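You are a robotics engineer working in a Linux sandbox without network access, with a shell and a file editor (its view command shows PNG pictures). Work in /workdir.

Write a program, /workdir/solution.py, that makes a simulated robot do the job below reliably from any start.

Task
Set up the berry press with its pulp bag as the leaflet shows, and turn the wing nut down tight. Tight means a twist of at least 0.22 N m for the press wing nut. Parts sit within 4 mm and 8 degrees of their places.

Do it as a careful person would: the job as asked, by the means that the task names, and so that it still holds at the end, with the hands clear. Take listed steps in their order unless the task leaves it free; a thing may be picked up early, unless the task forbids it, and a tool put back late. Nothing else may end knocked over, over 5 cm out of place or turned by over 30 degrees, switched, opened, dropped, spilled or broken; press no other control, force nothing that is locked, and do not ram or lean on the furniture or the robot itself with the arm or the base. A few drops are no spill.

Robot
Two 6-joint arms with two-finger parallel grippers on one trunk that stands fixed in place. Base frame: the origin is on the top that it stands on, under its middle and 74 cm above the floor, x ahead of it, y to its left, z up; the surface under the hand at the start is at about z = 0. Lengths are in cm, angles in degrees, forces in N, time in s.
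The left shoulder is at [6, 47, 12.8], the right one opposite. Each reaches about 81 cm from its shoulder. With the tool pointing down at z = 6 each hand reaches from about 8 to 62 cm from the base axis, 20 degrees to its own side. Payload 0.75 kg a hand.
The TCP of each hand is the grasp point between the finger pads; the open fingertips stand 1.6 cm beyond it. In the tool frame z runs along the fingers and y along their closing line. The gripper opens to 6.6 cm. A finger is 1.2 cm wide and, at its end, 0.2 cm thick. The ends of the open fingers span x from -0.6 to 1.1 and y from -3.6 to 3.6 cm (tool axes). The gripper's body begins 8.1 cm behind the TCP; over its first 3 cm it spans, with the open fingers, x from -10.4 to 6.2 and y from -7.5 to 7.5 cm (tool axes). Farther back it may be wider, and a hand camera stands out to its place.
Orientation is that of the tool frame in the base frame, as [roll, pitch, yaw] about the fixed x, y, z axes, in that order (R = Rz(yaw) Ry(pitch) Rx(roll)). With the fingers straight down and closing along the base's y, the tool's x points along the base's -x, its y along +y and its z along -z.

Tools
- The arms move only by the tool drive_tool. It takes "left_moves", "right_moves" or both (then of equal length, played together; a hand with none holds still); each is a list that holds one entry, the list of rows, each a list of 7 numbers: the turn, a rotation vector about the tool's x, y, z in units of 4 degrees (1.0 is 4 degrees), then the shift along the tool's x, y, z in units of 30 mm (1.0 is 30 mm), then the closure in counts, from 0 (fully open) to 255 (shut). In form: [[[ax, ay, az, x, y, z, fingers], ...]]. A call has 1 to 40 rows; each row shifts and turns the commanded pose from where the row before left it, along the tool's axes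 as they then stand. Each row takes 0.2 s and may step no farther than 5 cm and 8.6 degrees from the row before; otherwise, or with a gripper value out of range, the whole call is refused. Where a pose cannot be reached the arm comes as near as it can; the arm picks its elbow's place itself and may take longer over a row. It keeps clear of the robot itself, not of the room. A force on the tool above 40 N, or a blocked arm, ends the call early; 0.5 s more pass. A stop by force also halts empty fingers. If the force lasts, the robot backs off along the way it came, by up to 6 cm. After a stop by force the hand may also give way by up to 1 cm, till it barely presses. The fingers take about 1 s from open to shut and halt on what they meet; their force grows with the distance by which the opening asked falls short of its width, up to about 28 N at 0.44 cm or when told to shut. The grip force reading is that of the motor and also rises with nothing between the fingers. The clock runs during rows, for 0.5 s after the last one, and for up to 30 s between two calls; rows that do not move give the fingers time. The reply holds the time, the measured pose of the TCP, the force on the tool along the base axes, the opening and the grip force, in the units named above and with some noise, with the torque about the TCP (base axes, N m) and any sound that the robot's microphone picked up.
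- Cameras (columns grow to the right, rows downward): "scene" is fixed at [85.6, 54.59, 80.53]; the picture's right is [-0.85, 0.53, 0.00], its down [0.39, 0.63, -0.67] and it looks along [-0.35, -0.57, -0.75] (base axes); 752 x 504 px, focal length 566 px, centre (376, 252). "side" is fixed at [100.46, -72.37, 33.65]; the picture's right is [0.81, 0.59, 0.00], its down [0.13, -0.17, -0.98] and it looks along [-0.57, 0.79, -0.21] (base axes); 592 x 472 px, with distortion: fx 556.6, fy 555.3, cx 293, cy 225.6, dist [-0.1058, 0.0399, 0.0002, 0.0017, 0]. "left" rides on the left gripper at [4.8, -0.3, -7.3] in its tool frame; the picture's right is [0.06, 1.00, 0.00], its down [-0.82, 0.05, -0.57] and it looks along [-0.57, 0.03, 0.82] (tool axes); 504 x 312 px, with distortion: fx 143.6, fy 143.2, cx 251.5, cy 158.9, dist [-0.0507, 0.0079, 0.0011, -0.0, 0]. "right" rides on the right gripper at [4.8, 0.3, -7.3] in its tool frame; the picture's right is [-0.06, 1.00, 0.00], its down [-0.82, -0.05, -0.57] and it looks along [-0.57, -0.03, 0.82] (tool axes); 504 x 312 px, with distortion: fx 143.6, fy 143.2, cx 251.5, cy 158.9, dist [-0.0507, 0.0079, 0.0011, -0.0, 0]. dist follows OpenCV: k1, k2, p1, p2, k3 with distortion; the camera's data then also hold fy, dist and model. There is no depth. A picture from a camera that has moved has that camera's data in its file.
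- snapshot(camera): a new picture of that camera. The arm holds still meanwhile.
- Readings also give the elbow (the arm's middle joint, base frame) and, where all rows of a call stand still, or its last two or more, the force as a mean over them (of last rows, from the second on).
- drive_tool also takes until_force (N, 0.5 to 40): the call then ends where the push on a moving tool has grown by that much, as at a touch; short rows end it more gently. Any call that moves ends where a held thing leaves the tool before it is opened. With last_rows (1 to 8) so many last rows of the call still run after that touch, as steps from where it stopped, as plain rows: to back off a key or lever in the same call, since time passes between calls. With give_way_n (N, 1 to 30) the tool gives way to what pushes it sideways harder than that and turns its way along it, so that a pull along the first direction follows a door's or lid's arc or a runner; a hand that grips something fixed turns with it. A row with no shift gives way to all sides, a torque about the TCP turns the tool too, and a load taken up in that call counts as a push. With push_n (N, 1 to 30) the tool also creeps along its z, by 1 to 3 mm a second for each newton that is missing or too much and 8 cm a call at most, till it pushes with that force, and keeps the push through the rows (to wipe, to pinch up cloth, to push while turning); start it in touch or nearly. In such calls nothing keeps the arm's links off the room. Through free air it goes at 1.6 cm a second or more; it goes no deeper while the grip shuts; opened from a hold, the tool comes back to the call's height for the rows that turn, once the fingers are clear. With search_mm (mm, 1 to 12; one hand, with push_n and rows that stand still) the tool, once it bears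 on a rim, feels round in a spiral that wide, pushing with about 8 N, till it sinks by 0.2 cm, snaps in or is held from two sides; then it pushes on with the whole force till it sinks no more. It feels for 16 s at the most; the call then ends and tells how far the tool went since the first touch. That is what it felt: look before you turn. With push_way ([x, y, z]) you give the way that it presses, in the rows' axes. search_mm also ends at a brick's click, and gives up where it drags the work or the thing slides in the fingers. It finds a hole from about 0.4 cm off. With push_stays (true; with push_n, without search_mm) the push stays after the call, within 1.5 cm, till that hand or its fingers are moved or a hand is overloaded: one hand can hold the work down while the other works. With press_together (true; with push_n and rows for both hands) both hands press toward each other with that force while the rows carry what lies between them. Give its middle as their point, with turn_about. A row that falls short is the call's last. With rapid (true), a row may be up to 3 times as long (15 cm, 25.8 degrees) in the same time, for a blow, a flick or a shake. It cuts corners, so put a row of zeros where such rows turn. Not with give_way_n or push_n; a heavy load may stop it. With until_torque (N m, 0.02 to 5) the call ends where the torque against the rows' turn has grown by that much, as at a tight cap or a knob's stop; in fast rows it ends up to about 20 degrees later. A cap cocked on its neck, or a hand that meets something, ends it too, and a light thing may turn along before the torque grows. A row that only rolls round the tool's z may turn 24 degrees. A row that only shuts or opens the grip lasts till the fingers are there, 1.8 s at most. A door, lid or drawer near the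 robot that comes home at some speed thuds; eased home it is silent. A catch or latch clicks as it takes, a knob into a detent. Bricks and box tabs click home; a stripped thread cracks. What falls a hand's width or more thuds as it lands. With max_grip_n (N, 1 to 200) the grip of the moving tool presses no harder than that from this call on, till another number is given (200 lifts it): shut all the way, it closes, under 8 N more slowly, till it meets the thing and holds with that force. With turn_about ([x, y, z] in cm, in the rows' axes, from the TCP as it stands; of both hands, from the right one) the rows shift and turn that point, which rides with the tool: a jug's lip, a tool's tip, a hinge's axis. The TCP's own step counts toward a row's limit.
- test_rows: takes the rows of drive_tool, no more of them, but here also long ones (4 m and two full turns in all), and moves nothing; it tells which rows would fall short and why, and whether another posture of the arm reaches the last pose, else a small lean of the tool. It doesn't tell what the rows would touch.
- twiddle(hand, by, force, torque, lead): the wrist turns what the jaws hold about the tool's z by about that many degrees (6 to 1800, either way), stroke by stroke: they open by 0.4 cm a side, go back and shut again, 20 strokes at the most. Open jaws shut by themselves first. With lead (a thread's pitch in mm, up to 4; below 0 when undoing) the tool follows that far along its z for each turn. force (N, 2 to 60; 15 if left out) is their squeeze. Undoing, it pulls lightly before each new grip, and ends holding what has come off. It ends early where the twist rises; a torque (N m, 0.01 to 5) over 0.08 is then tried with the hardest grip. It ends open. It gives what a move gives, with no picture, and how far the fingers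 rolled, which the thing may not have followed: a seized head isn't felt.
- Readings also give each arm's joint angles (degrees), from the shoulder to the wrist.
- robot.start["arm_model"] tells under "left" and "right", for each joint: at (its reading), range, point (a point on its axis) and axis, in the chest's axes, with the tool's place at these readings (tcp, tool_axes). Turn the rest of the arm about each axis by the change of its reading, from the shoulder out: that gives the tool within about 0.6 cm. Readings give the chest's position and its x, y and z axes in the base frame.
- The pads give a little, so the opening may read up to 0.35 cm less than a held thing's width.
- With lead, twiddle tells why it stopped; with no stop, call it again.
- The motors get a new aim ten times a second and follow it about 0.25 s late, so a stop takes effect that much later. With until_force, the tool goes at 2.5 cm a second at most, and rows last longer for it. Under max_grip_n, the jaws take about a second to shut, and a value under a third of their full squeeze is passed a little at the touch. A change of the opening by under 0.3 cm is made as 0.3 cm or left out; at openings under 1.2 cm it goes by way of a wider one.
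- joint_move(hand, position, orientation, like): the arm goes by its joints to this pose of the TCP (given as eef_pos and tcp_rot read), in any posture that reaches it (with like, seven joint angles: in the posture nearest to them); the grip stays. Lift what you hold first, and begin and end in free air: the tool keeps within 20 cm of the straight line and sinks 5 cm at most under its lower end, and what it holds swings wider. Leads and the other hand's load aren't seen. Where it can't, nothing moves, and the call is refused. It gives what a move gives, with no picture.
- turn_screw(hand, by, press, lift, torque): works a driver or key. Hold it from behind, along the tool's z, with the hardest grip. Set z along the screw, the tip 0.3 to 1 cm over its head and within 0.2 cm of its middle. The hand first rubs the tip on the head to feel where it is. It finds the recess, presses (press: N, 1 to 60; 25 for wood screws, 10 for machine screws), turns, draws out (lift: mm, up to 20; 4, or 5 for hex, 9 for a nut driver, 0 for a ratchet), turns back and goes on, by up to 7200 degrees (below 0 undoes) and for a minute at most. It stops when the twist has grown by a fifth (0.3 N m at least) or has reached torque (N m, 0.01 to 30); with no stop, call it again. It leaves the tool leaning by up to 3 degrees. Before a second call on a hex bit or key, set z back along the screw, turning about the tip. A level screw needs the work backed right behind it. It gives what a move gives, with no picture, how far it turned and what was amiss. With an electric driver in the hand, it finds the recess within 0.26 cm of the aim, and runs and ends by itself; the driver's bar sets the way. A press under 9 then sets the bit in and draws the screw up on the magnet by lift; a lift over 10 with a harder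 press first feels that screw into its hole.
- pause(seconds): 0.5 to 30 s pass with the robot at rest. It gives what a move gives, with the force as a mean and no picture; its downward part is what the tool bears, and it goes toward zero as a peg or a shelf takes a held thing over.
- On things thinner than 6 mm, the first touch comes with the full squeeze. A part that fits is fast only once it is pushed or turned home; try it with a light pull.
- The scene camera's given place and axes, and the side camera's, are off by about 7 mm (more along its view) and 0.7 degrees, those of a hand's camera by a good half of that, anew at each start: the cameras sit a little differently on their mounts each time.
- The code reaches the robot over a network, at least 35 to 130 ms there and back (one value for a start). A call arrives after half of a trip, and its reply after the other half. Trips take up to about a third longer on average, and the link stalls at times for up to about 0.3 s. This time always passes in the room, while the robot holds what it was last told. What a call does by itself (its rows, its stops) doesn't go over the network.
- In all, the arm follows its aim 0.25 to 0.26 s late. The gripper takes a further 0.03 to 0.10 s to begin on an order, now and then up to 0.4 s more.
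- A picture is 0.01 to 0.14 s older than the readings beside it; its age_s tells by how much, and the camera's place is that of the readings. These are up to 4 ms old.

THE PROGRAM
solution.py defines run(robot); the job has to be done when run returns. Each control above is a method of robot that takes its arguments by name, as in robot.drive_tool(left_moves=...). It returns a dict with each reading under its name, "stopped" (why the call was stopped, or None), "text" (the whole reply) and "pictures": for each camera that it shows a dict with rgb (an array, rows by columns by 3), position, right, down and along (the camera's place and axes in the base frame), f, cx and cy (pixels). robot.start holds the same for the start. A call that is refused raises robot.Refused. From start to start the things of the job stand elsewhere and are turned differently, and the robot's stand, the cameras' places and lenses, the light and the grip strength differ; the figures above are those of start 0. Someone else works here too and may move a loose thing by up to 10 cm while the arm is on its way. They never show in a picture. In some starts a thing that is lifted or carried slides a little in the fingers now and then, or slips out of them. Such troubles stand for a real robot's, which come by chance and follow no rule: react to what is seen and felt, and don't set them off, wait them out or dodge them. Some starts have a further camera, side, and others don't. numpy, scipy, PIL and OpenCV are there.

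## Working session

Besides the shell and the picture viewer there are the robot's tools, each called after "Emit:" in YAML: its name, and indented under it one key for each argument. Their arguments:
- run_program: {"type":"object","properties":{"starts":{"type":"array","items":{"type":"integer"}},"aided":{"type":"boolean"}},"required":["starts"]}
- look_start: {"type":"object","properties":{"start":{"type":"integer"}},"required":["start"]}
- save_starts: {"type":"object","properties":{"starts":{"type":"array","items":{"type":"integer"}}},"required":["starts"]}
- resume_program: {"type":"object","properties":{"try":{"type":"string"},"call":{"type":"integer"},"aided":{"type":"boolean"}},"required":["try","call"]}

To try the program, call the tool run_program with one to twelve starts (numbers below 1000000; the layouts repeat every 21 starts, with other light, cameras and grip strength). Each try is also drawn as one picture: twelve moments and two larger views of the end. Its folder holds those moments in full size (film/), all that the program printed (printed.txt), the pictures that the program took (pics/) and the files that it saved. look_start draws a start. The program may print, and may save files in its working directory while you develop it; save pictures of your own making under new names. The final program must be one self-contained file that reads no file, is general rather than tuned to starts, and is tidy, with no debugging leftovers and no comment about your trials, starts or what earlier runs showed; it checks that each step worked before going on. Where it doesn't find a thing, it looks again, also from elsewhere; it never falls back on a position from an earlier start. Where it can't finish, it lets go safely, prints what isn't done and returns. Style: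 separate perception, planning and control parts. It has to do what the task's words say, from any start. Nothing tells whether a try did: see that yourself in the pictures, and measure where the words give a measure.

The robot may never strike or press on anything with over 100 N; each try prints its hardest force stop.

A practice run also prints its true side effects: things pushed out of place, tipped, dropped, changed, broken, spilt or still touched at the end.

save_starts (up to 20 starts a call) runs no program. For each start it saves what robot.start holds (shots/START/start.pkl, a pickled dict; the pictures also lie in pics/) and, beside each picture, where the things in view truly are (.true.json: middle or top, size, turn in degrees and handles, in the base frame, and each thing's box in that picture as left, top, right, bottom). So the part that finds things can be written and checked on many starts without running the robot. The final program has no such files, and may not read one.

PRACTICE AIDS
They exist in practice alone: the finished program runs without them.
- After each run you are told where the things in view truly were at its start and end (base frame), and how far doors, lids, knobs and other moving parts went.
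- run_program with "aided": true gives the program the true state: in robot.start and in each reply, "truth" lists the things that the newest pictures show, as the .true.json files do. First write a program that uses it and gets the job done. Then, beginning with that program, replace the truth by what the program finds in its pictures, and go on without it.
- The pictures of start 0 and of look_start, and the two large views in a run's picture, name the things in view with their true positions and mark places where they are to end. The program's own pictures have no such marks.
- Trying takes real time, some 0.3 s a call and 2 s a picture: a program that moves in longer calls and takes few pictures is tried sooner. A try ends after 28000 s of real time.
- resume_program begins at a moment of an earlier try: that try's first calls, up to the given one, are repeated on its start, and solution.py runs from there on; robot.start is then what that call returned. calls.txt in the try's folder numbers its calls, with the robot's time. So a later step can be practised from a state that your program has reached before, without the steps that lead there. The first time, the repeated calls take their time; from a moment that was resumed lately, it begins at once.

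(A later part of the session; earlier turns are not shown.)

```bash
cd /workdir && cat src/c0_planning.py
```

```text
# =============================================================================
# Planning: clearance and routes
# =============================================================================

BACK_OFF = 4.5
UNSAFE = 0.4
HAND_BOX = Mesh(box(-3, 6.2, -6.5, 6.5, -9.5, 1.6, BLACK))


@lru_cache(None)
def cloud(mesh, spacing):
    """Points all over a mesh, its corners first."""
    points = [mesh.points]
    for corners in mesh.points[mesh.faces]:
        n = int(2 * np.linalg.norm(corners - np.roll(corners, 1, 0), axis=1).max() / spacing) + 1
        points.append(np.array([(i, j, n - i - j) for i in range(n + 1) for j in range(n + 1 - i)]) @ corners / n)
    points = np.vstack(points)
    return points[np.unique(np.round(points / spacing), axis=0, return_index=True)[1]]


@lru_cache(None)
def hand_cloud(width):
    """Points on the hand in the tool's axes, and how far each may stray: the farther from the pinch, the more."""
    points = [cloud(PALM, 1.4), cloud(LENS, 1.0)]
    for side, (wedge, knuckle) in FINGERS.items():
        finger = np.vstack([cloud(PAD, 0.3) * (1, side, 1), cloud(wedge, 0.55), cloud(knuckle, 0.9)])
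        points.append(finger + (0, side * (width / 2 + 0.05), 0))
    points = np.vstack(points)
    return points, 0.15 + 0.03 * (1.6 - points[:, 2])


def backed_off(T, distance=BACK_OFF):
    return T @ pose((0, 0, -distance))


class Room:
    """What is in the way of one arm just now."""

    def __init__(self, world, hand, without=None):
        self.hand, self.board = hand, world.board.T
        self.obstacles = [(thing.mesh, inv(thing.T), 1.3 * (thing is world.leaflet)) for thing in world.things
                          if thing.known and thing.holder is not hand and thing not in (without, world.board)]
        for other in world.hands.values():
            if other is not hand:
                self.obstacles += [(body.mesh, inv(body.T), 1.5) for body in other.bodies()[:4]]
                self.obstacles.append((HAND_BOX, inv(other.tool()), 1.0))
        self.load = [apply(thing.place.T, cloud(thing.mesh, 0.9)) for thing in world.things
                     if thing.holder is hand and thing is not without]

    def gaps(self, points):
        """The distance of each point from the nearest thing."""
        return np.min([mesh.distance(apply(T, points)) - margin for mesh, T, margin in self.obstacles], 0)

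    def probe(self, T, width):
        """For points on the arm and its load: their distance from things and from the table, and how far they stray."""
        hand, strays = hand_cloud(round(width, 1))
        links = self.hand.linkage.links(self.hand.linkage.inverse(T))
        arm = [apply(reduce(np.matmul, links[:count]), cloud(mesh, 1.6))
               for mesh, count in ((FOREARM, 3), (WRISTS[self.hand.side], 4))]
        points = np.vstack([apply(T, np.vstack([hand] + self.load))] + arm)
        strays = np.r_[strays, np.full(sum(map(len, self.load)), 0.3), np.full(sum(map(len, arm)), 0.9)]
        return self.gaps(points), points[:, 2] - BOARD_TOP * (past_edge(self.board, points)[0] < strays), strays

    def clearance(self, T, width):
        """The room to spare in cm with the tool at T."""
        gaps, heights, strays = self.probe(T, width)
        return (np.minimum(gaps, heights) - strays).min()

    def safety(self, T, width):
        """The room with the tool at T, in units of how far the arm strays. Being near the table does no harm."""
        gaps, heights, strays = self.probe(T, width)
        return (gaps / strays).min() if (heights > 2.5 * strays - 0.3).all() else 0.0

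    def route(self, start, end, width):
        """Joint angles to pass through on a clear way between two postures, or None."""
        linkage = self.hand.linkage
        ends = [linkage.forward(q) for q in (start, end)]
        tight = [self.clearance(self.hand.tool(q), width) for q in (start, end)]

        @lru_cache(None)
        def spare(q):
            """The room at a posture; near a cramped end, as little as there is counts as plenty."""
            room, T = self.clearance(self.hand.tool(q), width), linkage.forward(q)
            excused = any(room > least - 0.15 + 0.1 * gap_between(T, E)[0] for least, E in zip(tight, ends))
            return np.inf if excused else room

        def clear_of(T, back, height):
            T = backed_off(T, back)
            return linkage.inverse(shifted(T, max(height - T[2, 3], 0) * UP))

        exits = [[clear_of(T, back, height) for T, back in zip(ends, backs)]
                 for backs in ((0, 0), (4, 0), (0, 4), (4, 4)) for height in (9, 15, 21, 26, 31)]
        detours = [[]] + exits + [[first, ready_posture(self.hand), last] for first, last in exits]
        offsets = np.random.default_rng(0).normal((0, -12, 0, 0, 0, 0), 15, (3 * len(exits), 6))
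        detours += [[first, (first + last) / 2 + offset, last] for (first, last), offset in zip(3 * exits, offsets)]
        for margin, vias in itertools.product((1.5, 0.6, 0.0), detours):
            stops = [start] + [q for q in vias if linkage.allows(q)] + [end]
            probes = [tuple(q) for a, b in zip(stops, stops[1:]) for q in joint_line(a, b, 1.2)]
            if all(spare(q) > margin for first in (3, 1, 2, 0) for q in probes[first::4]):
                return stops
        return None


def joint_line(a, b, step, eased=False):
    """Postures from a (left out) to b, between which the hand moves by about `step` cm."""
    shares = np.linspace(0, 1, int(np.linalg.norm((b - a) * (1, 1, 0.7, 0.4, 0.4, 0.35)) / step) + 2 + 2 * eased)[1:]
    return a + np.outer(0.5 - 0.5 * np.cos(np.pi * shares) if eased else shares, b - a)


def ready_posture(hand, x=42, y=33, z=27):
    """High over the hand's own end of the board, clear of the other arm and looking down on the parts."""
    side = np.sign(hand.linkage.shoulder[1])
    return hand.linkage.inverse(pose((x, y * side, z), lean_axes(-35 * side, 15)))


# =============================================================================
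# Planning: grips, and where to take a part up and put it down
# =============================================================================

# tool: the tool's pose in the part's axes. width: what the fingers close on.
Grip = namedtuple("Grip", "tool width cost")
# twin: a turn of the part's axes that leaves its look unchanged. opening, skew: how the fingers come at it.
# target: where it goes, in the axes of the support. sequel: the transfer of a hand that takes it over there.
Transfer = namedtuple("Transfer", "cost thing hand grip twin opening skew support target sequel", defaults=[None])


def is_astride(mesh, tool, opening):
    """Whether the open fingers get to a pose in a part's axes without touching the part."""
    points = hand_cloud(round(opening, 1))[0]
    return all(mesh.distance(apply(backed_off(tool, back), points)).min() > 0.1 for back in (0, 1.5))


def skewed(tool, skew):
    """A grip turned about its pinch, to reach a far part. The closing fingers then turn the part into line."""
    return swung(tool, apply(tool, PINCH), skew)


def pinches(mesh, point, across, width, cost=0.0, depth=0.0):
    """Grips from all round a point. The fingers close along a heading (None: along z) and reach on by `depth`."""
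    grips = []
    for side, lean in itertools.product((-90, 90), range(-180, 180, 9)):
        if across is None:
            axes, extra = rot("y", 90) @ lean_axes(side, lean), 0.0
        else:
            axes, extra = lean_axes(across + side, lean), 0.15 * (lean < 0) + min(abs(lean) / 130, 0.5) ** 2
        grips.append(Grip(pose(point, axes) @ pose(depth * UP - PINCH), width, cost + extra))
    return [grip for grip in grips if is_astride(mesh, grip.tool, width + 0.4)]


def wall_pinches(point, lean, cost):
    """Grips on the bag's wall, leaning away from its middle so that the hand keeps clear of the spindle."""
    return [Grip(pose(point, lean_axes(180, lean) @ rot("z", roll)) @ pose(-PINCH), 4.25, cost) for roll in (-90, 90)]


@lru_cache(None)
def grips_of(kind):
    """The grips that a part offers. The dear ones are for when it lies badly."""
    if kind is BAG:
        return wall_pinches((3.15, 0, 1.95), 25, 0.0) + wall_pinches((3.35, 0, 2.5), 29, 4.0)
    sites = {
        GRATE: [((0, 0, 1.6), 90, 2.4), ((4.4, 0, 0.27), None, 0.55, 4)],
        DRUM: [((5.76, 0, 6.1), 0, 1.0, 0, 0.7)],
        PLATE: [((x, 2.6, z), 90, 1.6, 0.1 * abs(x)) for x, z in ((-2, 2), (-0.6, 2.2), (0.6, 2.2), (2, 2))]
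               + [((x, 2.55, 0.4), 90, 5.05, 5) for x in (-1.2, 1.2)]
               + [((x, y, 0.49), None, 1.0, 4) for x, y in ((-2.2, 0.9), (0, 4.3), (2.2, 0.9))],
        BLOCK: [((0, y, 1.65), 0, 1.78, 0.06 * y * y) for y in (1, 2, 3)]
               + [((x, 3, 0.99), None, 2.0, 4) for x in (-0.4, 0.4)],
        YOKE: [((0, 0, 2.25), across, 2.56, 0.6) for across in range(0, 180, 30)]
              + [((x, 0, 1.0), 90, 3.58, x) for x in (0, 2.6)] + [((2.3, y, 0.94), None, 0.7, 4) for y in (-1, 1)],
        RING: [((0, 0, 0.9), 90, 3.16)],
        NUT: [((0, 0, 1.1), 90, 2.56), ((2.3, 0, 1.5), 90, 0.76, 1.5)]
             + [((0, y, 0.99), None, 2.0, 4) for y in (-0.7, 0.7)],
    }
    return [grip for site in sites[kind] for grip in pinches(kind.mesh, *site)]


def alike(kind, T):
    """The poses in which a part looks the same as at T."""
    return [T @ turn("z", yaw) for yaw in range(0, 360, kind.period or 12)]


def poise(kind):
    """How a part is held over its seat. The bag is tipped towards the hand to leave the inner finger room."""
    return pose((0, 0, 0.7), rot("y", 9)) if kind is BAG else SAME


def rise_from(world, kind, T):
    """How far a part at T has to go straight up to be free."""
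    x, y, z = apply(inv(world.base.T), T[:3, 3])
    if np.hypot(x, y) < (5 if kind is DRUM else 1.5) and kind not in (PLATE, BLOCK):
        return max(ROD_TOP - z, 0) + 1.5
    return 4.5 if z > PAN_FLOOR else 3.5


def standing(mesh, spot, axes):
    """The pose with these axes in which a mesh has its middle over a spot and its lowest point level with it."""
    return pose(spot - np.r_[(axes @ mesh.centre)[:2], (mesh.points @ axes[2]).min()], axes)


def free_spots(room, mesh, count=13):
    """Points on the board, well apart, with room for a part."""
    cells = TABLE_GRID[::3, ::3].reshape(-1, 3) + BOARD_TOP * UP
    cells = cells[(past_edge(room.board, cells)[0] < -mesh.half.max() - 1) & (cells[:, 0] > room.board[0, 3] - 12)]
    gaps, spots = np.minimum(room.gaps(cells + UP), room.gaps(cells + 3 * UP)), []
    while len(spots) < count and gaps.max() > mesh.half.max() + 1.5:
        spots.append(cells[gaps.argmax()])
        gaps[np.linalg.norm(cells - spots[-1], axis=1) < 9] = 0
    return spots


@lru_cache(None)
def hand_tree(width):
    return cKDTree(hand_cloud(width)[0])


def crowding(T, width, other_width):
    """A cost for a second hand at T in the first one's axes; infinite where the two could touch."""
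    (_, strays), (points, other_strays) = hand_cloud(round(width, 1)), hand_cloud(round(other_width, 1))
    if T[2, 2] > 0.35:
        return np.inf
    gaps, nearest = hand_tree(round(width, 1)).query(apply(T, points), distance_upper_bound=5)
    safety = (gaps / (other_strays + strays[nearest % len(strays)])).min()
    return 3 * max(1 - safety / 5, 0) ** 2 if safety > 1.7 else np.inf


def meeting(world, grips):
    """Where over the press two hands, given by their rooms, best hold a part at once: (cost, its pose)."""
    across = sum(np.sign(room.hand.linkage.shoulder[1]) * grip.tool[:3, 2] for room, grip in grips.items())
    level = rot("x", np.degrees(np.arcsin(unit(across)[2]))) @ rot("z", -90 - heading(across))
    attitudes = [rot("z", yaw) @ rot("x", tip) @ rot("y", roll) @ level
                 for yaw in (-20, 0, 20) for tip in (-20, 0, 20) for roll in range(0, 360, 15)]
    poses = np.array([pose((world.base.T[0, 3] + ahead, 0, height), axes)
                      for ahead, height in ((0, 26), (6, 23), (6, 29), (12, 20)) for axes in attitudes])
    costs = sum(room.hand.linkage.strain(room.hand.linkage.inverse(backed_off(poses @ grip.tool, back))) / 2
                for room, grip in grips.items() for back in (0, BACK_OFF))
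    for k in np.argsort(costs)[:6]:
        if costs[k] < np.inf and all(room.safety(backed_off(poses[k] @ grip.tool, back), grip.width) > 2
                                     for room, grip in grips.items() for back in (0, BACK_OFF)):
            return costs[k], poses[k]
    return np.inf, None


class TransferPlanner:
    """Finds a part's cheapest way to a seat: straight there, by a place on the board, or from hand to hand.

    A table holds what each hand and grip costs at each place. It starts with the joints' strain alone, and
    the room for the hand is worked out only for entries that lie on the best way so far.
    """

    REGRASP, DEAD_END = 1.5, 50.0
    SKEWS = (0, -15, 15, -30, 30, -45, 45, -58, 58)

    def __init__(self, world, thing, seats, whim=0.0):
        kind = thing.kind
        skews = self.SKEWS if kind.period and thing.holder is None and tilt_of(thing.T) < 25 else (0,)
        rooms = {hand: Room(world, hand, thing) for hand in world.hands.values()}
        self.world, self.thing, self.held = world, thing, thing.holder in rooms
        self.seats, self.openings = len(seats), {}
        self.rows = [(room, grip) for room in rooms.values() for grip in grips_of(kind)]
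        spots, yaws = free_spots(self.rows[0][0], kind.mesh), range(0, kind.period or 1, 20)
        places = [thing.T] + [world.base.T @ seat for seat in seats]
        for axes in (SAME[:3, :3], thing.T[:3, :3])[:1 + self.held]:
            places += [standing(kind.mesh, spot, rot("z", yaw) @ axes) for spot in spots for yaw in yaws]
        self.rises = np.array([rise_from(world, kind, T) for T in places])
        self.poses = np.repeat([alike(kind, T) for T in places], len(skews), 1)
        self.poses[1:1 + self.seats] = self.poses[1:1 + self.seats] @ poise(kind)
        self.skews = np.resize(skews, self.poses.shape[1])
        tolls = np.where(self.skews, np.inf, 0.0) + [[0.4 * tilt_of(T)] for T in places]
        tolls[0] = np.where(self.skews, 0.8 + np.abs(self.skews) / 15, 0.0)
        if self.held:
            self.rows.append((rooms[thing.holder], Grip(inv(thing.place.T), thing.holder.width, 0.0)))
        self.costs = np.array([self.strains(*row, tolls) for row in self.rows])
        self.costs += whim * np.random.default_rng(round(100 * whim)).random(self.costs.shape)
        if self.held:
            self.costs[:, 0] = np.inf
            self.costs[-1, 0, 0], self.openings[len(self.rows) - 1, 0, 0] = 0.0, None

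    def strains(self, room, grip, tolls):
        approaches = {skew: skewed(grip.tool, skew) for skew in set(self.skews)}
        tools, linkage = self.poses @ [approaches[skew] for skew in self.skews], room.hand.linkage
        possible = (tools[..., 2, 2] < -0.25) & (tolls < np.inf)
        costs, tools = np.full(possible.shape, np.inf), tools[possible]
        raised = tools.copy()
        raised[:, 2, 3] += self.rises[np.nonzero(possible)[0]]
        costs[possible] = linkage.strain(linkage.inverse(np.array([tools, raised, backed_off(tools)]))).max(0)
        return costs + tolls + grip.cost / 2

    def examine(self, row, place, twin):
        """Add to an entry what the lack of room costs there, at the best opening of the fingers."""
        (room, grip), skew = self.rows[row], self.skews[twin]
        T, best = self.poses[place, twin] @ skewed(grip.tool, skew), (np.inf, None)
        safety = np.inf if not skew or is_astride(self.thing.mesh, skewed(grip.tool, skew), WIDEST) else 0.0
        lifts = [(shifted(T, share * self.rises[place] * UP), grip.width) for share in (0.5, 1)]
        for gap in (WIDEST,) if skew else (0.3, 0.55, 0.9):
            opening = min(grip.width + 2 * gap, WIDEST)
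            for probe in [(backed_off(T, share * BACK_OFF), opening) for share in (0, 0.3, 1)] + lifts:
                safety = min(safety, room.safety(*probe)) if safety >= UNSAFE else 0.0
            cost, lifts = 2 * max(1 - safety / 5, 0) ** 2 + 2 * max(0.9 - gap, 0) ** 2, []
            if safety < UNSAFE or cost > best[0]:
                break
            best = cost, opening
        self.costs[row, place, twin] += best[0]
        self.openings[row, place, twin] = best[1]

    def destination(self, entry):
        support = self.world.base if entry[1] <= self.seats else self.world.board
        return support, inv(support.T) @ self.poses[entry[1:]]

    def transfer(self, cost, entry, *destination):
        (room, grip), twin = self.rows[entry[0]], inv(self.thing.T) @ self.poses[entry[1:]]
        return Transfer(cost, self.thing, room.hand, grip, twin, self.openings[entry], self.skews[entry[2]], *destination)

    def solve(self, direct=True):
        """The first leg of the cheapest way and that way's cost, or None. A held part may go to a dead end."""
        costs, goals = self.costs.min(2), slice(1, 1 + self.seats)
        while True:
            firsts = costs[:, :1] + costs
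            seconds = costs + costs[:, goals].min(1, keepdims=True, initial=np.inf) + self.REGRASP
            onward = seconds.min(0, initial=self.DEAD_END if self.held else np.inf)
            onward[0], onward[goals] = np.inf, 0.0 if direct else np.inf
            totals = firsts.min(0) + onward
            place = totals.argmin()
            if totals[place] == np.inf:
                return None
            first, second = firsts[:, place].argmin(), seconds[:, place].argmin()
            way = [(first, 0), (first, place)]
            if 0 < onward[place] < self.DEAD_END:
                way += [(second, place), (second, 1 + costs[second, goals].argmin())]
            way = [(*entry, self.costs[entry].argmin()) for entry in way]
            doubtful = [entry for entry in way if entry not in self.openings]
            if not doubtful:
                return self.transfer(totals[place], way[0], *self.destination(way[1]))
            entry = min(doubtful, key=lambda entry: entry[1] or self.seats + 0.5)
            self.examine(*entry)
            costs[entry[:2]] = self.costs[entry[:2]].min()

    def cheapest(self, tolls):
        """For each row that has one, the cheapest examined entry and its cost with a toll for each place."""
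        for row, costs in enumerate(self.costs):
            while (costs + tolls[:, None]).min() < np.inf:
                entry = row, *np.unravel_index((costs + tolls[:, None]).argmin(), costs.shape)
                if entry in self.openings:
                    yield self.costs[entry] + tolls[entry[1]], entry
                    break
                self.examine(*entry)

    def solve_in_air(self):
        """The cheapest way on which one hand passes the part to the other, or None."""
        places, pairs, best = np.arange(len(self.poses)), [], None
        gives = self.cheapest(np.where(places, np.inf, 0.0))
        takes = self.cheapest(np.where(places, 3 * self.REGRASP * (places > self.seats), np.inf))
        twins = alike(self.thing.kind, SAME)[::1 if self.thing.kind.period else 5]
        for (first, give), (second, take), twin in itertools.product(gives, takes, twins):
            (giver, given), (taker, taken) = self.rows[give[0]], self.rows[take[0]]
            if giver is not taker:
                cramp = crowding(inv(given.tool) @ twin @ taken.tool, given.width + 0.8, taken.width + 1.6)
                pairs.append((first + second + cramp + 3 * self.REGRASP, give, take, twin))
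        for cost, give, take, twin in sorted(pairs, key=lambda pair: pair[0])[:150]:
            if cost >= (best.cost if best else np.inf):
                break
            (giver, given), (taker, taken) = self.rows[give[0]], self.rows[take[0]]
            strain, T = meeting(self.world, {giver: given, taker: taken._replace(tool=twin @ taken.tool)})
            if cost + strain < (best.cost if best else np.inf):
                sequel = Transfer(cost, self.thing, taker.hand, taken, twin, taken.width + 1.6, 0, *self.destination(take))
                best = self.transfer(cost + strain, give, self.world.base, inv(self.world.base.T) @ T, sequel)
        return best


def way_in(room, mesh, T, height):
    """The pose close to T, shifted and turned on the level, to which a part comes down with most room."""
    points = np.vstack([cloud(mesh, 0.4) + rise * T[2, :3] for rise in np.arange(0.25, max(height, 0.3), 0.7)])
    points = points[room.gaps(apply(T, points)) < 0.45]
    if not len(points):
        return T
    points = points[::len(points) // 1500 + 1]
    draws = np.vstack([np.zeros(6), np.random.default_rng(0).normal(0, (1, 1, 0, 0, 0, 1), (250, 6))])
    poses = [moved(T, draw * (0.15, 0.15, 0, 0, 0, 0.04)) for draw in draws]
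    gaps = np.array([room.gaps(apply(P, points)).min() for P in poses])
    return poses[np.argmin((np.maximum(0.15 - gaps, 0) / 0.04) ** 2 + (draws ** 2).sum(1))]


class Fork:
    """The open fingers astride the nut's hub, as nearly upright as the arm reaches; rolling the hand turns the nut."""

    OPENING, HEIGHT, MIDDLE, BACK = 4.6, 1.6, np.array([0.2, 0.0, 0.9]), 3.8
    FIRST_ROLL, LAST_ROLL, SLACK = -80, 160, 60

    def __init__(self, world):
        self.nut = world.all(NUT)[0]
        options = []
        for self.hand, self.lean in itertools.product(world.hands.values(), range(0, 41, 2)):
            strain = self.hand.linkage.strain(self.hand.joints_for(self.tool(0, self.BACK)))
            options.append((strain + (self.lean / 22) ** 2, self.hand, self.lean))
        _, self.hand, self.lean = min(options, key=lambda option: option[0])

    def towards(self):
        return heading(self.nut.T[:3, 3] - self.hand.linkage.shoulder)

    def tool(self, roll, back=0.0):
        axes = lean_axes(self.towards(), self.lean) @ rot("z", roll)
        return backed_off(pose(self.nut.T[:3, 3] + self.HEIGHT * UP, axes) @ pose(-self.MIDDLE), back)

    def entry(self):
        """The earliest roll at which the fingers pass between the wings."""
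        return (self.towards() - yaw_of(self.nut.T) - self.FIRST_ROLL) % 180 + self.FIRST_ROLL
```

```bash
cd /workdir && cat src/e0_task.py
```

```text
# =============================================================================
# Task: the leaflet's steps
# =============================================================================

MOST_TRIES = 12
SNUG, FIRM = 0.3, 0.42
# Tolerances for a part's misfit. A part under others shows less of itself, so it is judged more leniently.
ARRIVED, SEATED, COVERED, ASKEW = (0.25, 0.22, 3.5, 3), (0.36, 0.27, 4, 5), (0.52, 0.4, 6, 7), (1.5, 0.3, 5, 25)
LOOKOUTS = ((48, 14, 30), (34, 44, 24), (52, 42, 22))
NUDGES = [np.zeros(3)] * 2 + [rot("z", 137 * k)[:, 0] * (0.12 + 0.02 * k) for k in range(9)]


def goal_of(transfer):
    return transfer.support.T @ transfer.target


def is_at_target(transfer, tolerance):
    return (misfit(transfer.thing.kind, transfer.thing.T, goal_of(transfer)) < tolerance).all()


def has_slid(transfer):
    slide = transfer.thing.place.T @ transfer.grip.tool
    return np.greater(gap_between(pose(PINCH), slide @ pose(PINCH)), (0.4, 9)).any()


class Job:
    def __init__(self, robot):
        self.world = World(robot)
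        self.arms = {hand: Arm(robot, self.world, side) for side, hand in self.world.hands.items()}
        self.tight = False

    def calibrate(self):
        world = self.world
        for hand, arm in self.arms.items():
            arm.drive(joint_line(hand.q, ready_posture(hand), 2.2, eased=True))
            world.find_fingers(hand, world.view(arm.side))
            for width in (1.5, 4.0, WIDEST):
                arm.open(width)
                world.match([world.view(arm.side)], [hand], MEDIUM)

    def views(self, arm):
        return [self.world.view(camera) for camera in (arm.side, *self.world.stands)]

    def look(self, arm, blurs=MEDIUM):
        return self.world.update(self.views(arm), blurs)

    def survey(self):
        stack = self.stack()
        self.world.survey([thing for thing in stack if thing.kind is not stack[-1].kind])

    def look_around(self, things):
        """Look for some things from other places too, until they are found."""
        for lookout, (hand, arm) in itertools.product(LOOKOUTS, self.arms.items()):
            if all(thing.known for thing in things):
                return
            with suppress(Setback):
                arm.travel(ready_posture(hand, *lookout))
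                self.survey()
            self.withdraw()

    def stack(self):
        """The parts on the press, from the bottom up."""
        return [thing for kind in STEPS for thing in self.world.all(kind) if thing.holder is self.world.base]

    def seat_of(self, thing, tolerance=SEATED):
        """The seat in which a part sits, or None."""
        T = inv(self.world.base.T) @ thing.T
        if thing.kind is NUT:
            seats = [flat_pose(0, 0, np.clip(T[2, 3], NUT_HOME, THREAD_TOP), yaw_of(T))]
        else:
            seats = thing.kind.seats
        fitting = [seat for seat in seats if (misfit(thing.kind, T, seat) < tolerance).all()]
        return fitting[0] if thing.known and fitting else None

    def free_seats(self, thing):
        taken = [id(self.seat_of(other, ASKEW)) for other in self.stack() if other is not thing]
        return [seat for seat in thing.kind.seats if id(seat) not in taken]

    def grasp(self, transfer):
        """Close a hand on a part, looking at it on the way in."""
        world, thing, hand, arm = self.world, transfer.thing, transfer.hand, self.arms[transfer.hand]
        thing.place.T = thing.place.T @ transfer.twin

        def approach(back):
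            return backed_off(thing.T @ skewed(transfer.grip.tool, transfer.skew), back)

        arm.open(transfer.opening)
        arm.travel(hand.joints_for(approach(BACK_OFF)))
        if not world.confirm(thing, self.views(arm)):
            raise Setback(f"the {thing.kind.name} isn't where it was")
        arm.glide(approach(2.0))
        arm.settle(approach(2.0), tolerance=0.15)
        world.update([world.view(arm.side)])
        arm.glide(approach(0.0), 0.4)
        arm.settle(approach(0.0), tolerance=0.1)
        arm.close(thing.kind.squeeze)
        if not -0.5 < hand.width - transfer.grip.width < 0.5 + abs(transfer.skew) / 25:
            raise Setback(f"the fingers closed badly on the {thing.kind.name}")
        holds = [inv(hand.tool()) @ swung(thing.T, apply(hand.tool(), PINCH), yielded)
                 for yielded in np.linspace(transfer.skew, 0, 1 + abs(transfer.skew) // 7)]
        world.put(thing, holds[0], spread(0.2, 3), hand)
        world.find_in_hand(thing, [world.view(arm.side)], holds)

    def move(self, transfer):
        """Take a part to its target. One that is only askew there is slid into line without being lifted."""
        if transfer.thing.holder is not transfer.hand:
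            self.grasp(transfer)
        if is_at_target(transfer, ASKEW):
            self.align(transfer)
        else:
            self.lift(transfer.thing)
            transfer = self.carry(transfer)
            self.lower(transfer)
        self.release(transfer)

    def lift(self, thing):
        arm = self.arms[thing.holder]
        arm.glide(shifted(arm.hand.tool(), rise_from(self.world, thing.kind, thing.T) * UP))
        self.world.find_in_hand(thing, self.views(arm))

    def carry(self, transfer):
        """Bring a held part over its target, planning anew where it slides. Returns the transfer that got it there."""
        world, thing = self.world, transfer.thing
        for _ in range(6):
            arm = self.arms[transfer.hand]
            if not has_slid(transfer):
                rise = 0 if transfer.sequel else rise_from(world, thing.kind, goal_of(transfer))
                arm.travel(arm.hand.joints_for(shifted(goal_of(transfer), rise * UP) @ inv(thing.place.T)))
                world.find_in_hand(thing, self.views(arm))
            if has_slid(transfer) or not (self.stack() or world.confirm(world.base, self.views(arm))):
                transfer = self.plan([thing])
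            elif transfer.sequel:
                transfer = transfer.sequel
                self.grasp(transfer)
                arm.open(arm.hand.width + 1.0)
                arm.glide(backed_off(arm.hand.tool()))
                arm.travel(ready_posture(arm.hand))
                world.find_in_hand(thing, self.views(self.arms[transfer.hand]))
            else:
                return transfer
        raise Setback(f"the {thing.kind.name} keeps sliding in the fingers")

    def lower(self, transfer):
        """Lower a held part onto its target. Where it catches, lift it a little, look and aim anew."""
        world, thing, arm = self.world, transfer.thing, self.arms[transfer.hand]
        height = top = rise_from(world, thing.kind, goal_of(transfer)) - 1.0
        arm.bring(thing, shifted(goal_of(transfer), (top + 0.3) * UP), 0.12)
        self.look(arm)
        for nudge in NUDGES:
            entry = shifted(way_in(Room(world, arm.hand, thing), thing.mesh, goal_of(transfer), height), nudge)
            arm.bring(thing, shifted(entry, height * UP), 0.05)
            if arm.descend(entry @ inv(thing.place.T)) < 0.25:
                self.align(transfer)
            world.jostle()
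            world.find_in_hand(thing, self.views(arm))
            if is_at_target(transfer, ARRIVED):
                return
            height = min(max(thing.T[2, 3] - goal_of(transfer)[2, 3], 0) + 0.5, top + 1)
        raise Setback(f"the {thing.kind.name} doesn't go down")

    def align(self, transfer):
        thing = transfer.thing
        goal = min(alike(thing.kind, goal_of(transfer)), key=lambda T: gap_between(T, thing.T)[1])
        self.arms[transfer.hand].bring(thing, shifted(goal, 0.05 * UP), 0.07)

    def release(self, transfer):
        world, thing, arm = self.world, transfer.thing, self.arms[transfer.hand]
        arm.open(arm.hand.width + 0.7)
        if transfer.support is world.base:
            world.put(thing, transfer.target @ inv(poise(thing.kind)), spread(0.2, 3), world.base)
        else:
            world.lay(thing, goal_of(transfer), 0.3, 4)
        world.jostle()
        arm.back_away()
        self.look(arm)

    def plan(self, things, whim=0.0, direct=True):
        """The best transfer for one of some like parts."""
        planners = [TransferPlanner(self.world, thing, self.free_seats(thing), whim) for thing in things if thing.known]
        transfers = [planner.solve(direct) for planner in planners]
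        if direct and not any(transfer and transfer.cost < 7 + whim for transfer in transfers):
            transfers += [planner.solve_in_air() for planner in planners]
        if not any(transfers):
            raise Setback(f"the {things[0].kind.name} is out of {'reach' if planners else 'sight'}")
        return min(filter(None, transfers), key=lambda transfer: transfer.cost)

    def play(self):
        """How far the nut still has to go down."""
        return self.world.all(NUT)[0].place.T[2, 3] - NUT_HOME

    def stroke(self, arm, fork, idle):
        """Turn the nut until the hand's roll runs out or the nut is tight. Returns the twist reached."""
        world, hand, nut, roll = self.world, arm.hand, fork.nut, fork.entry()
        arm.drive(joint_line(arm.wanted, hand.joints_for(fork.tool(roll, fork.BACK)), 2.0, eased=True))
        arm.settle(fork.tool(roll, fork.BACK), tolerance=0.2)
        arm.glide(fork.tool(roll))
        arm.settle(fork.tool(roll), tolerance=0.15)
        twists = [0.0, 0.0]
        while roll < fork.LAST_ROLL and np.mean(twists[-2:]) < FIRM and np.sum(np.greater(twists, SNUG)) < 8:
            step = 2 if twists[-1] > 0.12 else 6 if self.play() < 0.22 else 28
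            arm.learn(arm.wanted + (hand.q - arm.wanted) * np.eye(6)[5], 0.2)
            rolls = np.linspace(roll, min(roll + step, fork.LAST_ROLL), 3 + step // 12)[1:]
            arm.drive([hand.joints_for(fork.tool(roll)) for roll in rolls])
            roll = rolls[-1]
            idle.append(hand.twist)
            twists.append(hand.twist - np.median(idle))
        arm.glide(fork.tool(roll - 15))
        arm.glide(fork.tool(roll - 15, fork.BACK))
        turned_by = max(roll - fork.SLACK - fork.entry(), 0)
        nut.place.T = nut.place.T @ flat_pose(0, 0, -PITCH * turned_by / 360, -turned_by)
        world.belief.loosen(nut.place, spread(0.05, (1, 1, 12)))
        world.jostle()
        self.look(arm)
        return np.sort(twists)[-2:].mean()

    def tighten(self):
        fork, idle = Fork(self.world), []
        arm = self.arms[fork.hand]
        arm.open(fork.OPENING)
        arm.travel(fork.hand.joints_for(fork.tool(fork.entry(), fork.BACK)))
        self.look(arm)
        for _ in range(20):
            twist = self.stroke(arm, fork, idle)
            if self.seat_of(fork.nut, ASKEW) is None:
                raise Setback("the nut isn't straight on its thread")
            if twist > SNUG and self.play() > 0.3:
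                raise Setback("the nut binds before it is down")
            if twist > SNUG:
                self.tight = True
                return

    def recover(self):
        """After a setback: put down what is held, and draw an empty hand away from whatever it is near."""
        for hand, arm in self.arms.items():
            thing = self.world.held_by(hand)
            if thing:
                with suppress(Setback):
                    self.lift(thing)
                    transfer = self.carry(self.plan([thing], direct=False))
                    self.lower(transfer)
                    self.release(transfer)
            elif not arm.is_ready():
                with suppress(Setback):
                    arm.open(hand.width + 0.7 * (arm.closure == SHUT))
                    arm.back_away()

    def withdraw(self):
        """Bring the empty hands back to where they wait."""
        for hand, arm in self.arms.items():
            for attempt in range(3):
                if not arm.is_ready() and not self.world.held_by(hand):
                    with suppress(Setback):
                        if attempt:
                            arm.back_away()
                        arm.travel(ready_posture(hand))
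                        arm.open(WIDEST)

    def let_go(self):
        """Set down whatever is still held, right below the hand."""
        for hand, arm in self.arms.items():
            if self.world.held_by(hand):
                with suppress(Setback):
                    arm.descend(shifted(hand.tool(), -apply(hand.tool(), PINCH) * UP))
                self.world.lose(hand)
        self.recover()
        self.withdraw()

    def undone(self):
        """The parts that aren't in their seats, in the leaflet's order."""
        top = max((STEPS.index(thing.kind) for thing in self.stack()), default=0)
        return [thing for step, kind in enumerate(STEPS) for thing in self.world.all(kind)
                if self.seat_of(thing, COVERED if step < top else SEATED) is None]

    def next_step(self):
        """A name for what comes next, and the action, which takes the number of earlier tries at it."""
        loose, stack = self.undone(), self.stack()
        if not loose or NUT not in (thing.kind for thing in loose):
            return "tighten the nut", lambda tries: self.tighten()
        if stack and STEPS.index(stack[-1].kind) > STEPS.index(loose[0].kind):
            return f"take off the {stack[-1].kind.name}", partial(self.handle, stack[-1:], False)
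        return f"seat the {loose[0].kind.name}", partial(self.handle, [t for t in loose if t.kind is loose[0].kind], True)

    def handle(self, things, direct, tries):
        """Move one of some like parts on by one leg of its way. After some tries, vary the choice of ways."""
        self.look_around([self.world.base, self.world.leaflet] + things)
        if not (self.world.base.known and self.world.leaflet.known):
            raise Setback("the press or its leaflet is out of sight")
        self.move(self.plan(things, 0.2 * max(tries - 2, 0), direct))

    def work(self):
        """Follow the leaflet, always taking up the first step that isn't done."""
        tries = Counter()
        self.calibrate()
        self.survey()
        while not self.tight:
            name, action = self.next_step()
            if tries[name] == MOST_TRIES:
                raise Setback(f"couldn't {name}")
            try:
                action(tries[name])
            except Setback as setback:
                print("Setback:", setback)
                self.recover()
            tries[name] += 1
            self.withdraw()
            self.survey()


def run(robot):
    job = Job(robot)
    try:
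        job.work()
    except (Setback, robot.Refused) as reason:
        print("Giving up:", reason)
        job.let_go()
    left = [f"the {thing.kind.name} isn't in its place" for thing in job.undone()] + ["the nut isn't tight"] * (not job.tight)
    print("Not done: " + "; ".join(left) if left else "The press is set up and its wing nut is tight.")
```

```bash
cd /workdir && cat src/b0_belief.py src/b1_vision.py
```

```text
# =============================================================================
# Perception: the Kalman filter
# =============================================================================

def spread(shift=0.0, angle=0.0):
    """Covariance of a twist from its standard deviations (cm and degrees, one each or one an axis)."""
    return np.diag(np.r_[np.broadcast_to(shift, 3), np.radians(np.broadcast_to(angle, 3))] ** 2)


class Unknown:
    """A pose that is being estimated. A chain is a list of these and of plain poses, to be multiplied."""

    def __init__(self, T, slot):
        self.T, self.slot = T, slot


def pose_of(chain):
    return reduce(np.matmul, [link.T if isinstance(link, Unknown) else link for link in chain])


class Belief:
    """All unknown poses and their joint covariance."""

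    def __init__(self):
        self.unknowns, self.P = [], np.zeros((0, 0))

    def add(self, T, covariance):
        unknown = Unknown(T, slice(len(self.P), len(self.P) + 6))
        self.unknowns.append(unknown)
        self.P = np.pad(self.P, (0, 6))
        self.loosen(unknown, covariance)
        return unknown

    def loosen(self, unknown, covariance, keep=1.0):
        self.P[unknown.slot] *= keep
        self.P[:, unknown.slot] *= keep
        self.P[unknown.slot, unknown.slot] += covariance

    def reset(self, unknown, T, covariance):
        unknown.T = T
        self.loosen(unknown, covariance, keep=0.0)

    def fade(self, unknown, covariance, keep):
        """Forget a part of a small correction that holds only where it was learned."""
        unknown.T = moved(SAME, keep * twist_between(SAME, unknown.T))
        self.loosen(unknown, (1 - keep ** 2) * covariance, keep)

    def saved(self):
        return [unknown.T for unknown in self.unknowns], self.P.copy()

    def restore(self, state):
        for unknown, T in zip(self.unknowns, state[0]):
            unknown.T = T
        self.P = state[1].copy()

    def sensitivity(self, chain):
        """How the end of a chain moves (a twist about the base's origin) with each unknown."""
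        A, outer = np.zeros((6, len(self.P))), SAME
        for link in chain:
            inner = outer @ pose_of([link])
            if isinstance(link, Unknown):
                x, y, z = inner[:3, 3]
                block = A[:, link.slot]
                block[:3, :3] = block[3:, 3:] = outer[:3, :3]
                block[:3, 3:] = np.array([[0, -z, y], [z, 0, -x], [-y, x, 0]]) @ outer[:3, :3]
            outer = inner
        return A


# =============================================================================
# Perception: pictures, colours and edges
# =============================================================================

# For each stuff, against the board's colour: the ends of its range in (log R/G, log G/B), the
# scatter about that range, and its least and greatest log brightness.
TINTS = np.array([(0.27, 0.02, 0.90, 0.06, 0.040, -9, 9),      # RED
                  (0.15, -0.05, 0.52, -0.18, 0.035, -9, 9),    # PINK
                  (-0.04, -0.03, 0.05, 0.06, 0.030, 0.15, 9),  # WHITE
                  (0.01, 0.00, 0.03, 0.01, 0.030, -9, -0.55),  # BLACK
                  (0.10, 0.27, 0.26, 0.58, 0.035, -9, 9),      # BRASS
                  (0.16, 0.14, 0.27, 0.28, 0.025, -9, -0.1),   # BROWN
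                  (0.12, 0.14, 0.24, 0.29, 0.025, -9, 9),      # PINE
                  (0.03, 0.02, 0.15, 0.06, 0.040, -9, 9),      # STEEL
                  (-0.01, -0.01, 0.00, 0.00, 0.018, -9, 0.12),  # MAT
                  (0.03, 0.04, 0.06, 0.06, 0.018, -9, 9),      # PAPER
                  (0.09, 0.14, 0.13, 0.21, 0.018, -0.4, 9)],   # TABLE
                 np.float32)
GLARE = 0.2


def likeness(tints, stuff, leniency=1.0, shade=0.0):
    """From 0 to 1: how well colours (brightness and two hues, against the board's) suit a stuff."""
    a0, b0, a1, b1, scatter, darkest, brightest = np.moveaxis(TINTS[stuff], -1, 0)
    light, a, b = tints[..., 0], tints[..., 1] - a0, tints[..., 2] - b0
    da, db = a1 - a0, b1 - b0
    along = np.clip((a * da + b * db) / (da * da + db * db), 0, 1)
    off_hue = ((a - along * da) ** 2 + (b - along * db) ** 2) / (scatter * leniency) ** 2
    off_light = np.maximum(np.maximum(darkest - shade - light, light - brightest), 0) / (0.1 * leniency ** 2)
    return np.maximum(np.exp(-0.5 * (off_hue + off_light ** 2)), ((light > GLARE) & (stuff == BRASS)) * np.float32(0.75))


class Placed:
    """Something whose pose is the product of a chain."""

    def __init__(self, chain):
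        self.chain, self.T = chain, pose_of(chain)


class Body(Placed):
    """A mesh in a picture. One that isn't traced only hides what is behind it."""

    def __init__(self, mesh, chain, traced=True, owner=None):
        super().__init__(chain)
        self.mesh, self.traced, self.owner = mesh, traced, owner


def camera_pose(picture):
    """The camera's given place; its axes are right, down and along."""
    u, _, vt = np.linalg.svd(np.column_stack([picture[axis] for axis in ("right", "down", "along")]))
    return pose(picture["position"], u @ vt)


class View(Placed):
    """One picture with its lens."""

    def __init__(self, picture, chain):
        super().__init__(chain)
        self.rgb = np.asarray(picture["rgb"], np.float32)
        self.focal = np.array([picture["f"], picture.get("fy", picture["f"])])
        self.middle = np.array([picture["cx"], picture["cy"]]) - (0 if "dist" in picture else 0.5)
        self.dist = np.array(picture.get("dist", np.zeros(5)), float)
        self.size = np.array(self.rgb.shape[1::-1])
        r, g, b = cv2.split(np.sqrt(self.rgb + 8))
        self.channels = cv2.merge([(r + 2 * g + b) / 4, 1.2 * (r - g), 0.9 * ((r + g) / 2 - b)])
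        r, g, b = cv2.split(np.log(cv2.GaussianBlur(self.rgb, (0, 0), 0.6) + 6))
        self.tints = cv2.merge([(r + g + b) / 3, r - g, g - b])

    def pixels(self, points):
        """Pixels of base frame points; those behind the camera land far outside the picture."""
        local = (points - self.T[:3, 3]) @ self.T[:3, :3]
        depth = np.maximum(local[..., 2], 1e-2)
        x, y = np.clip(local[..., 0] / depth, -6, 6), np.clip(local[..., 1] / depth, -6, 6)
        x = np.where(local[..., 2] > 0.5, x, 6)
        k1, k2, p1, p2, k3 = self.dist
        r2 = x * x + y * y
        gain = 1 + r2 * (k1 + r2 * (k2 + r2 * k3))
        bent = np.stack([x * gain + 2 * p1 * x * y + p2 * (r2 + 2 * x * x),
                         y * gain + p1 * (r2 + 2 * y * y) + 2 * p2 * x * y], -1)
        return bent * self.focal + self.middle

    def inside(self, pixels, margin=3):
        return ((pixels >= margin) & (pixels <= self.size - 1 - margin)).all(-1)

    def commonest_tint(self, points):
        """The well lit colour that most of these points have, or None if too few show it."""
        pixels = self.pixels(points)
        tints = look_up(self.tints, pixels[None])[0][self.inside(pixels)]
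        tints = tints[(np.abs(tints[:, 1:]) < 0.12).all(1) & (tints[:, 0] < np.log(252))]
        if len(tints) < 25:
            return None
        alike = np.linalg.norm(tints[:, None, 1:] - tints[None, :, 1:], axis=2) < 0.015
        tints = tints[alike[alike.sum(1).argmax()]]
        return np.r_[np.percentile(tints[:, 0], 75), np.median(tints[:, 1:], 0)].astype(np.float32)


def look_up(image, pixels):
    """Bilinear samples of an image at an (n, m, 2) array of pixels."""
    return cv2.remap(image, pixels.astype(np.float32), None, cv2.INTER_LINEAR, borderMode=cv2.BORDER_REPLICATE)


def hidden(eye, points, bodies, slack=0.12):
    """Which points lie behind a body, seen from eye."""
    result = np.zeros(len(points), bool)
    rays = points - eye
    lengths = np.linalg.norm(rays, axis=1)
    ends = rays * (1 - slack / lengths[:, None])
    for body in bodies:
        mesh, axes = body.mesh, body.T[:3, :3]
        middle = apply(body.T, mesh.centre) - eye
        nearest = np.clip(rays @ middle / lengths ** 2, 0, 1)[:, None] * rays - middle
        near = np.flatnonzero(((nearest ** 2).sum(1) < mesh.radius ** 2) & ~result)
        if len(near):
            local_eye = (eye - body.T[:3, 3]) @ axes
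            facing = mesh.normals @ local_eye - mesh.offsets > 1e-3
            corners = mesh.points[mesh.faces[facing]] - local_eye
            solver = np.linalg.inv(corners.transpose(0, 2, 1)).astype(np.float32)
            local = (ends[near] @ axes).astype(np.float32)
            a, b, c = (local @ solver[:, k].T for k in range(3))
            result[near] = ((np.minimum(np.minimum(a, b), c) > 0) & (a + b + c > 1)).any(1)
    return result


class Outline:
    """Points on the edges of one body that one view shows, and what the picture has there."""

    def __init__(self, view, body, bodies, spacing=2.0, most=320):
        self.view, self.body = view, body
        mesh, eye = body.mesh, view.T[:3, 3]
        facing = mesh.normals @ apply(inv(body.T), eye) > mesh.offsets
        one, other = facing[mesh.edges[:, 2]], facing[mesh.edges[:, 3]]
        drawn = (one != other) | (mesh.sharp & one)
        edges = np.where(one[:, None], mesh.edges, mesh.edges[:, [1, 0, 3, 2]])[drawn]
        starts, ends = mesh.points[edges[:, 0]], mesh.points[edges[:, 1]]
        a, b = (unit(apply(body.T, p) - eye) for p in (starts, ends))
        total = np.r_[0, np.cumsum(np.linalg.norm(a - b, axis=1) * view.focal[0])]
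        step = max(spacing, total[-1] / most)
        marks = np.arange(step / 2, total[-1], step)
        k = np.searchsorted(total, marks) - 1
        local = starts[k] + ((marks - total[k]) / np.diff(total)[k])[:, None] * (ends - starts)[k]
        points = apply(body.T, local)
        pixels = view.pixels(points)
        tangents = unit(view.pixels(points + 0.02 * unit(ends - starts)[k] @ body.T[:3, :3].T) - pixels)
        keep = view.inside(pixels)
        keep[keep] = ~hidden(eye, points[keep], bodies)
        self.local, self.pixels, self.tangents = local[keep], pixels[keep], tangents[keep]
        self.rim, self.stuff = (one != other)[drawn][k[keep]], mesh.stuff[edges[k[keep], 2]]
        self.outward = self.tangents[:, ::-1] * [-1, 1]
        self.offsets = self.strengths = self.slopes = None

    def scan(self, reach):
        """Look across each edge point for steps in the picture that have the right colour inside."""
        points = apply(self.body.T, self.local)
        self.pixels = self.view.pixels(points)
        nudged = self.view.pixels(points[:, None] + 0.01 * np.eye(3)) - self.pixels[:, None]
        self.slopes = (nudged * self.outward[:, None]).sum(2) / 0.01
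        offsets = np.arange(-reach - 1, reach + 1.01, 0.5)
        line = self.pixels[:, None] + offsets[:, None] * self.outward[:, None]
        colours = sum(look_up(self.view.channels, line + side * self.tangents[:, None]) for side in (-1, 0, 1)) / 3
        slope = np.linalg.norm(colours[:, 2:] - colours[:, :-2], axis=2)
        before, peak, after = slope[:, :-2], slope[:, 1:-1], slope[:, 2:]
        is_step = (peak >= before) & (peak > after)
        inner = look_up(self.view.tints, line[:, 2:-2] - 1.6 * self.outward[:, None])
        suits = 0.1 + 0.9 * likeness(inner, self.stuff[:, None], 2.2, shade=1.2)
        self.offsets = offsets[2:-2] + 0.25 * (before - after) / np.minimum(before - 2 * peak + after, -1e-6) * is_step
        self.strengths = is_step * suits * peak ** 2 / (peak ** 2 + 0.4 ** 2)

    def votes(self, blur):
        """The edge points, how far outside each one the steps lie (pixels), and how much each step counts."""
        points = apply(self.body.T, self.local)
        gaps = self.offsets - ((self.view.pixels(points) - self.pixels) * self.outward).sum(1)[:, None]
        return points, gaps, self.strengths * np.exp(-0.5 * (gaps / blur) ** 2)

    def equations(self, blur):
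        """Normal equations for the body's twist against the view; errors common to all points are allowed for."""
        points, gaps, votes = self.votes(blur)
        total = votes.sum(1)
        gaps, weights = (votes * gaps).sum(1) / (total + 1e-9), total / (total + 0.25)
        J = np.column_stack([self.slopes, np.cross(points, self.slopes), self.rim, self.outward, gaps])
        M = J.T @ (J * weights[:, None]) / (0.8 + 0.5 * blur ** 2)
        common = M[6:9, 6:9] + np.diag(1 / np.square([0.3, 0.15, 0.15]))
        M -= M[:, 6:9] @ np.linalg.solve(common, M[6:9])
        return M[:6, :6], M[:6, 9]

    def support(self):
        """For each point, from 0 to 1: whether the picture has an edge right there."""
        return self.votes(1.0)[2].max(1)


def refresh(placed):
    for item in placed:
        item.T = pose_of(item.chain)


def trace(views, bodies):
    outlines = [Outline(view, body, bodies) for view in views for body in bodies if body.traced]
    return [outline for outline in outlines if len(outline.local) > 4]


def fit(belief, views, bodies, blurs):
    """An iterated Kalman update that draws the bodies' edges onto those in the views, coarse to fine."""
    before, change, outlines = belief.saved()[0], np.zeros(len(belief.P)), []
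    refresh(views + bodies)
    for level, blur in enumerate(blurs):
        if level % 2 == 0:
            outlines = trace(views, bodies)
        if not outlines:
            return outlines
        reach = {id(item): belief.sensitivity(item.chain) for o in outlines for item in (o.body, o.view)}
        A = np.vstack([reach[id(o.body)] - reach[id(o.view)] for o in outlines])
        PA = belief.P @ A.T
        APA, H, g = A @ PA, np.zeros((len(A), len(A))), np.zeros(len(A))
        for outline in outlines:
            outline.scan(np.ceil(2.5 * blur))
        for _ in range(3):
            for k, outline in enumerate(outlines):
                rows = slice(6 * k, 6 * k + 6)
                H[rows, rows], g[rows] = outline.equations(blur)
            gain = PA @ np.linalg.inv(np.eye(len(A)) + H @ APA)
            change += 1.3 * (gain @ (g + H @ (A @ change)) - change)
            for unknown, T in zip(belief.unknowns, before):
                unknown.T = moved(T, change[unknown.slot])
            refresh(views + bodies)
    P = belief.P - gain @ H @ PA.T
    belief.P = (P + P.T) / 2
    return outlines
```

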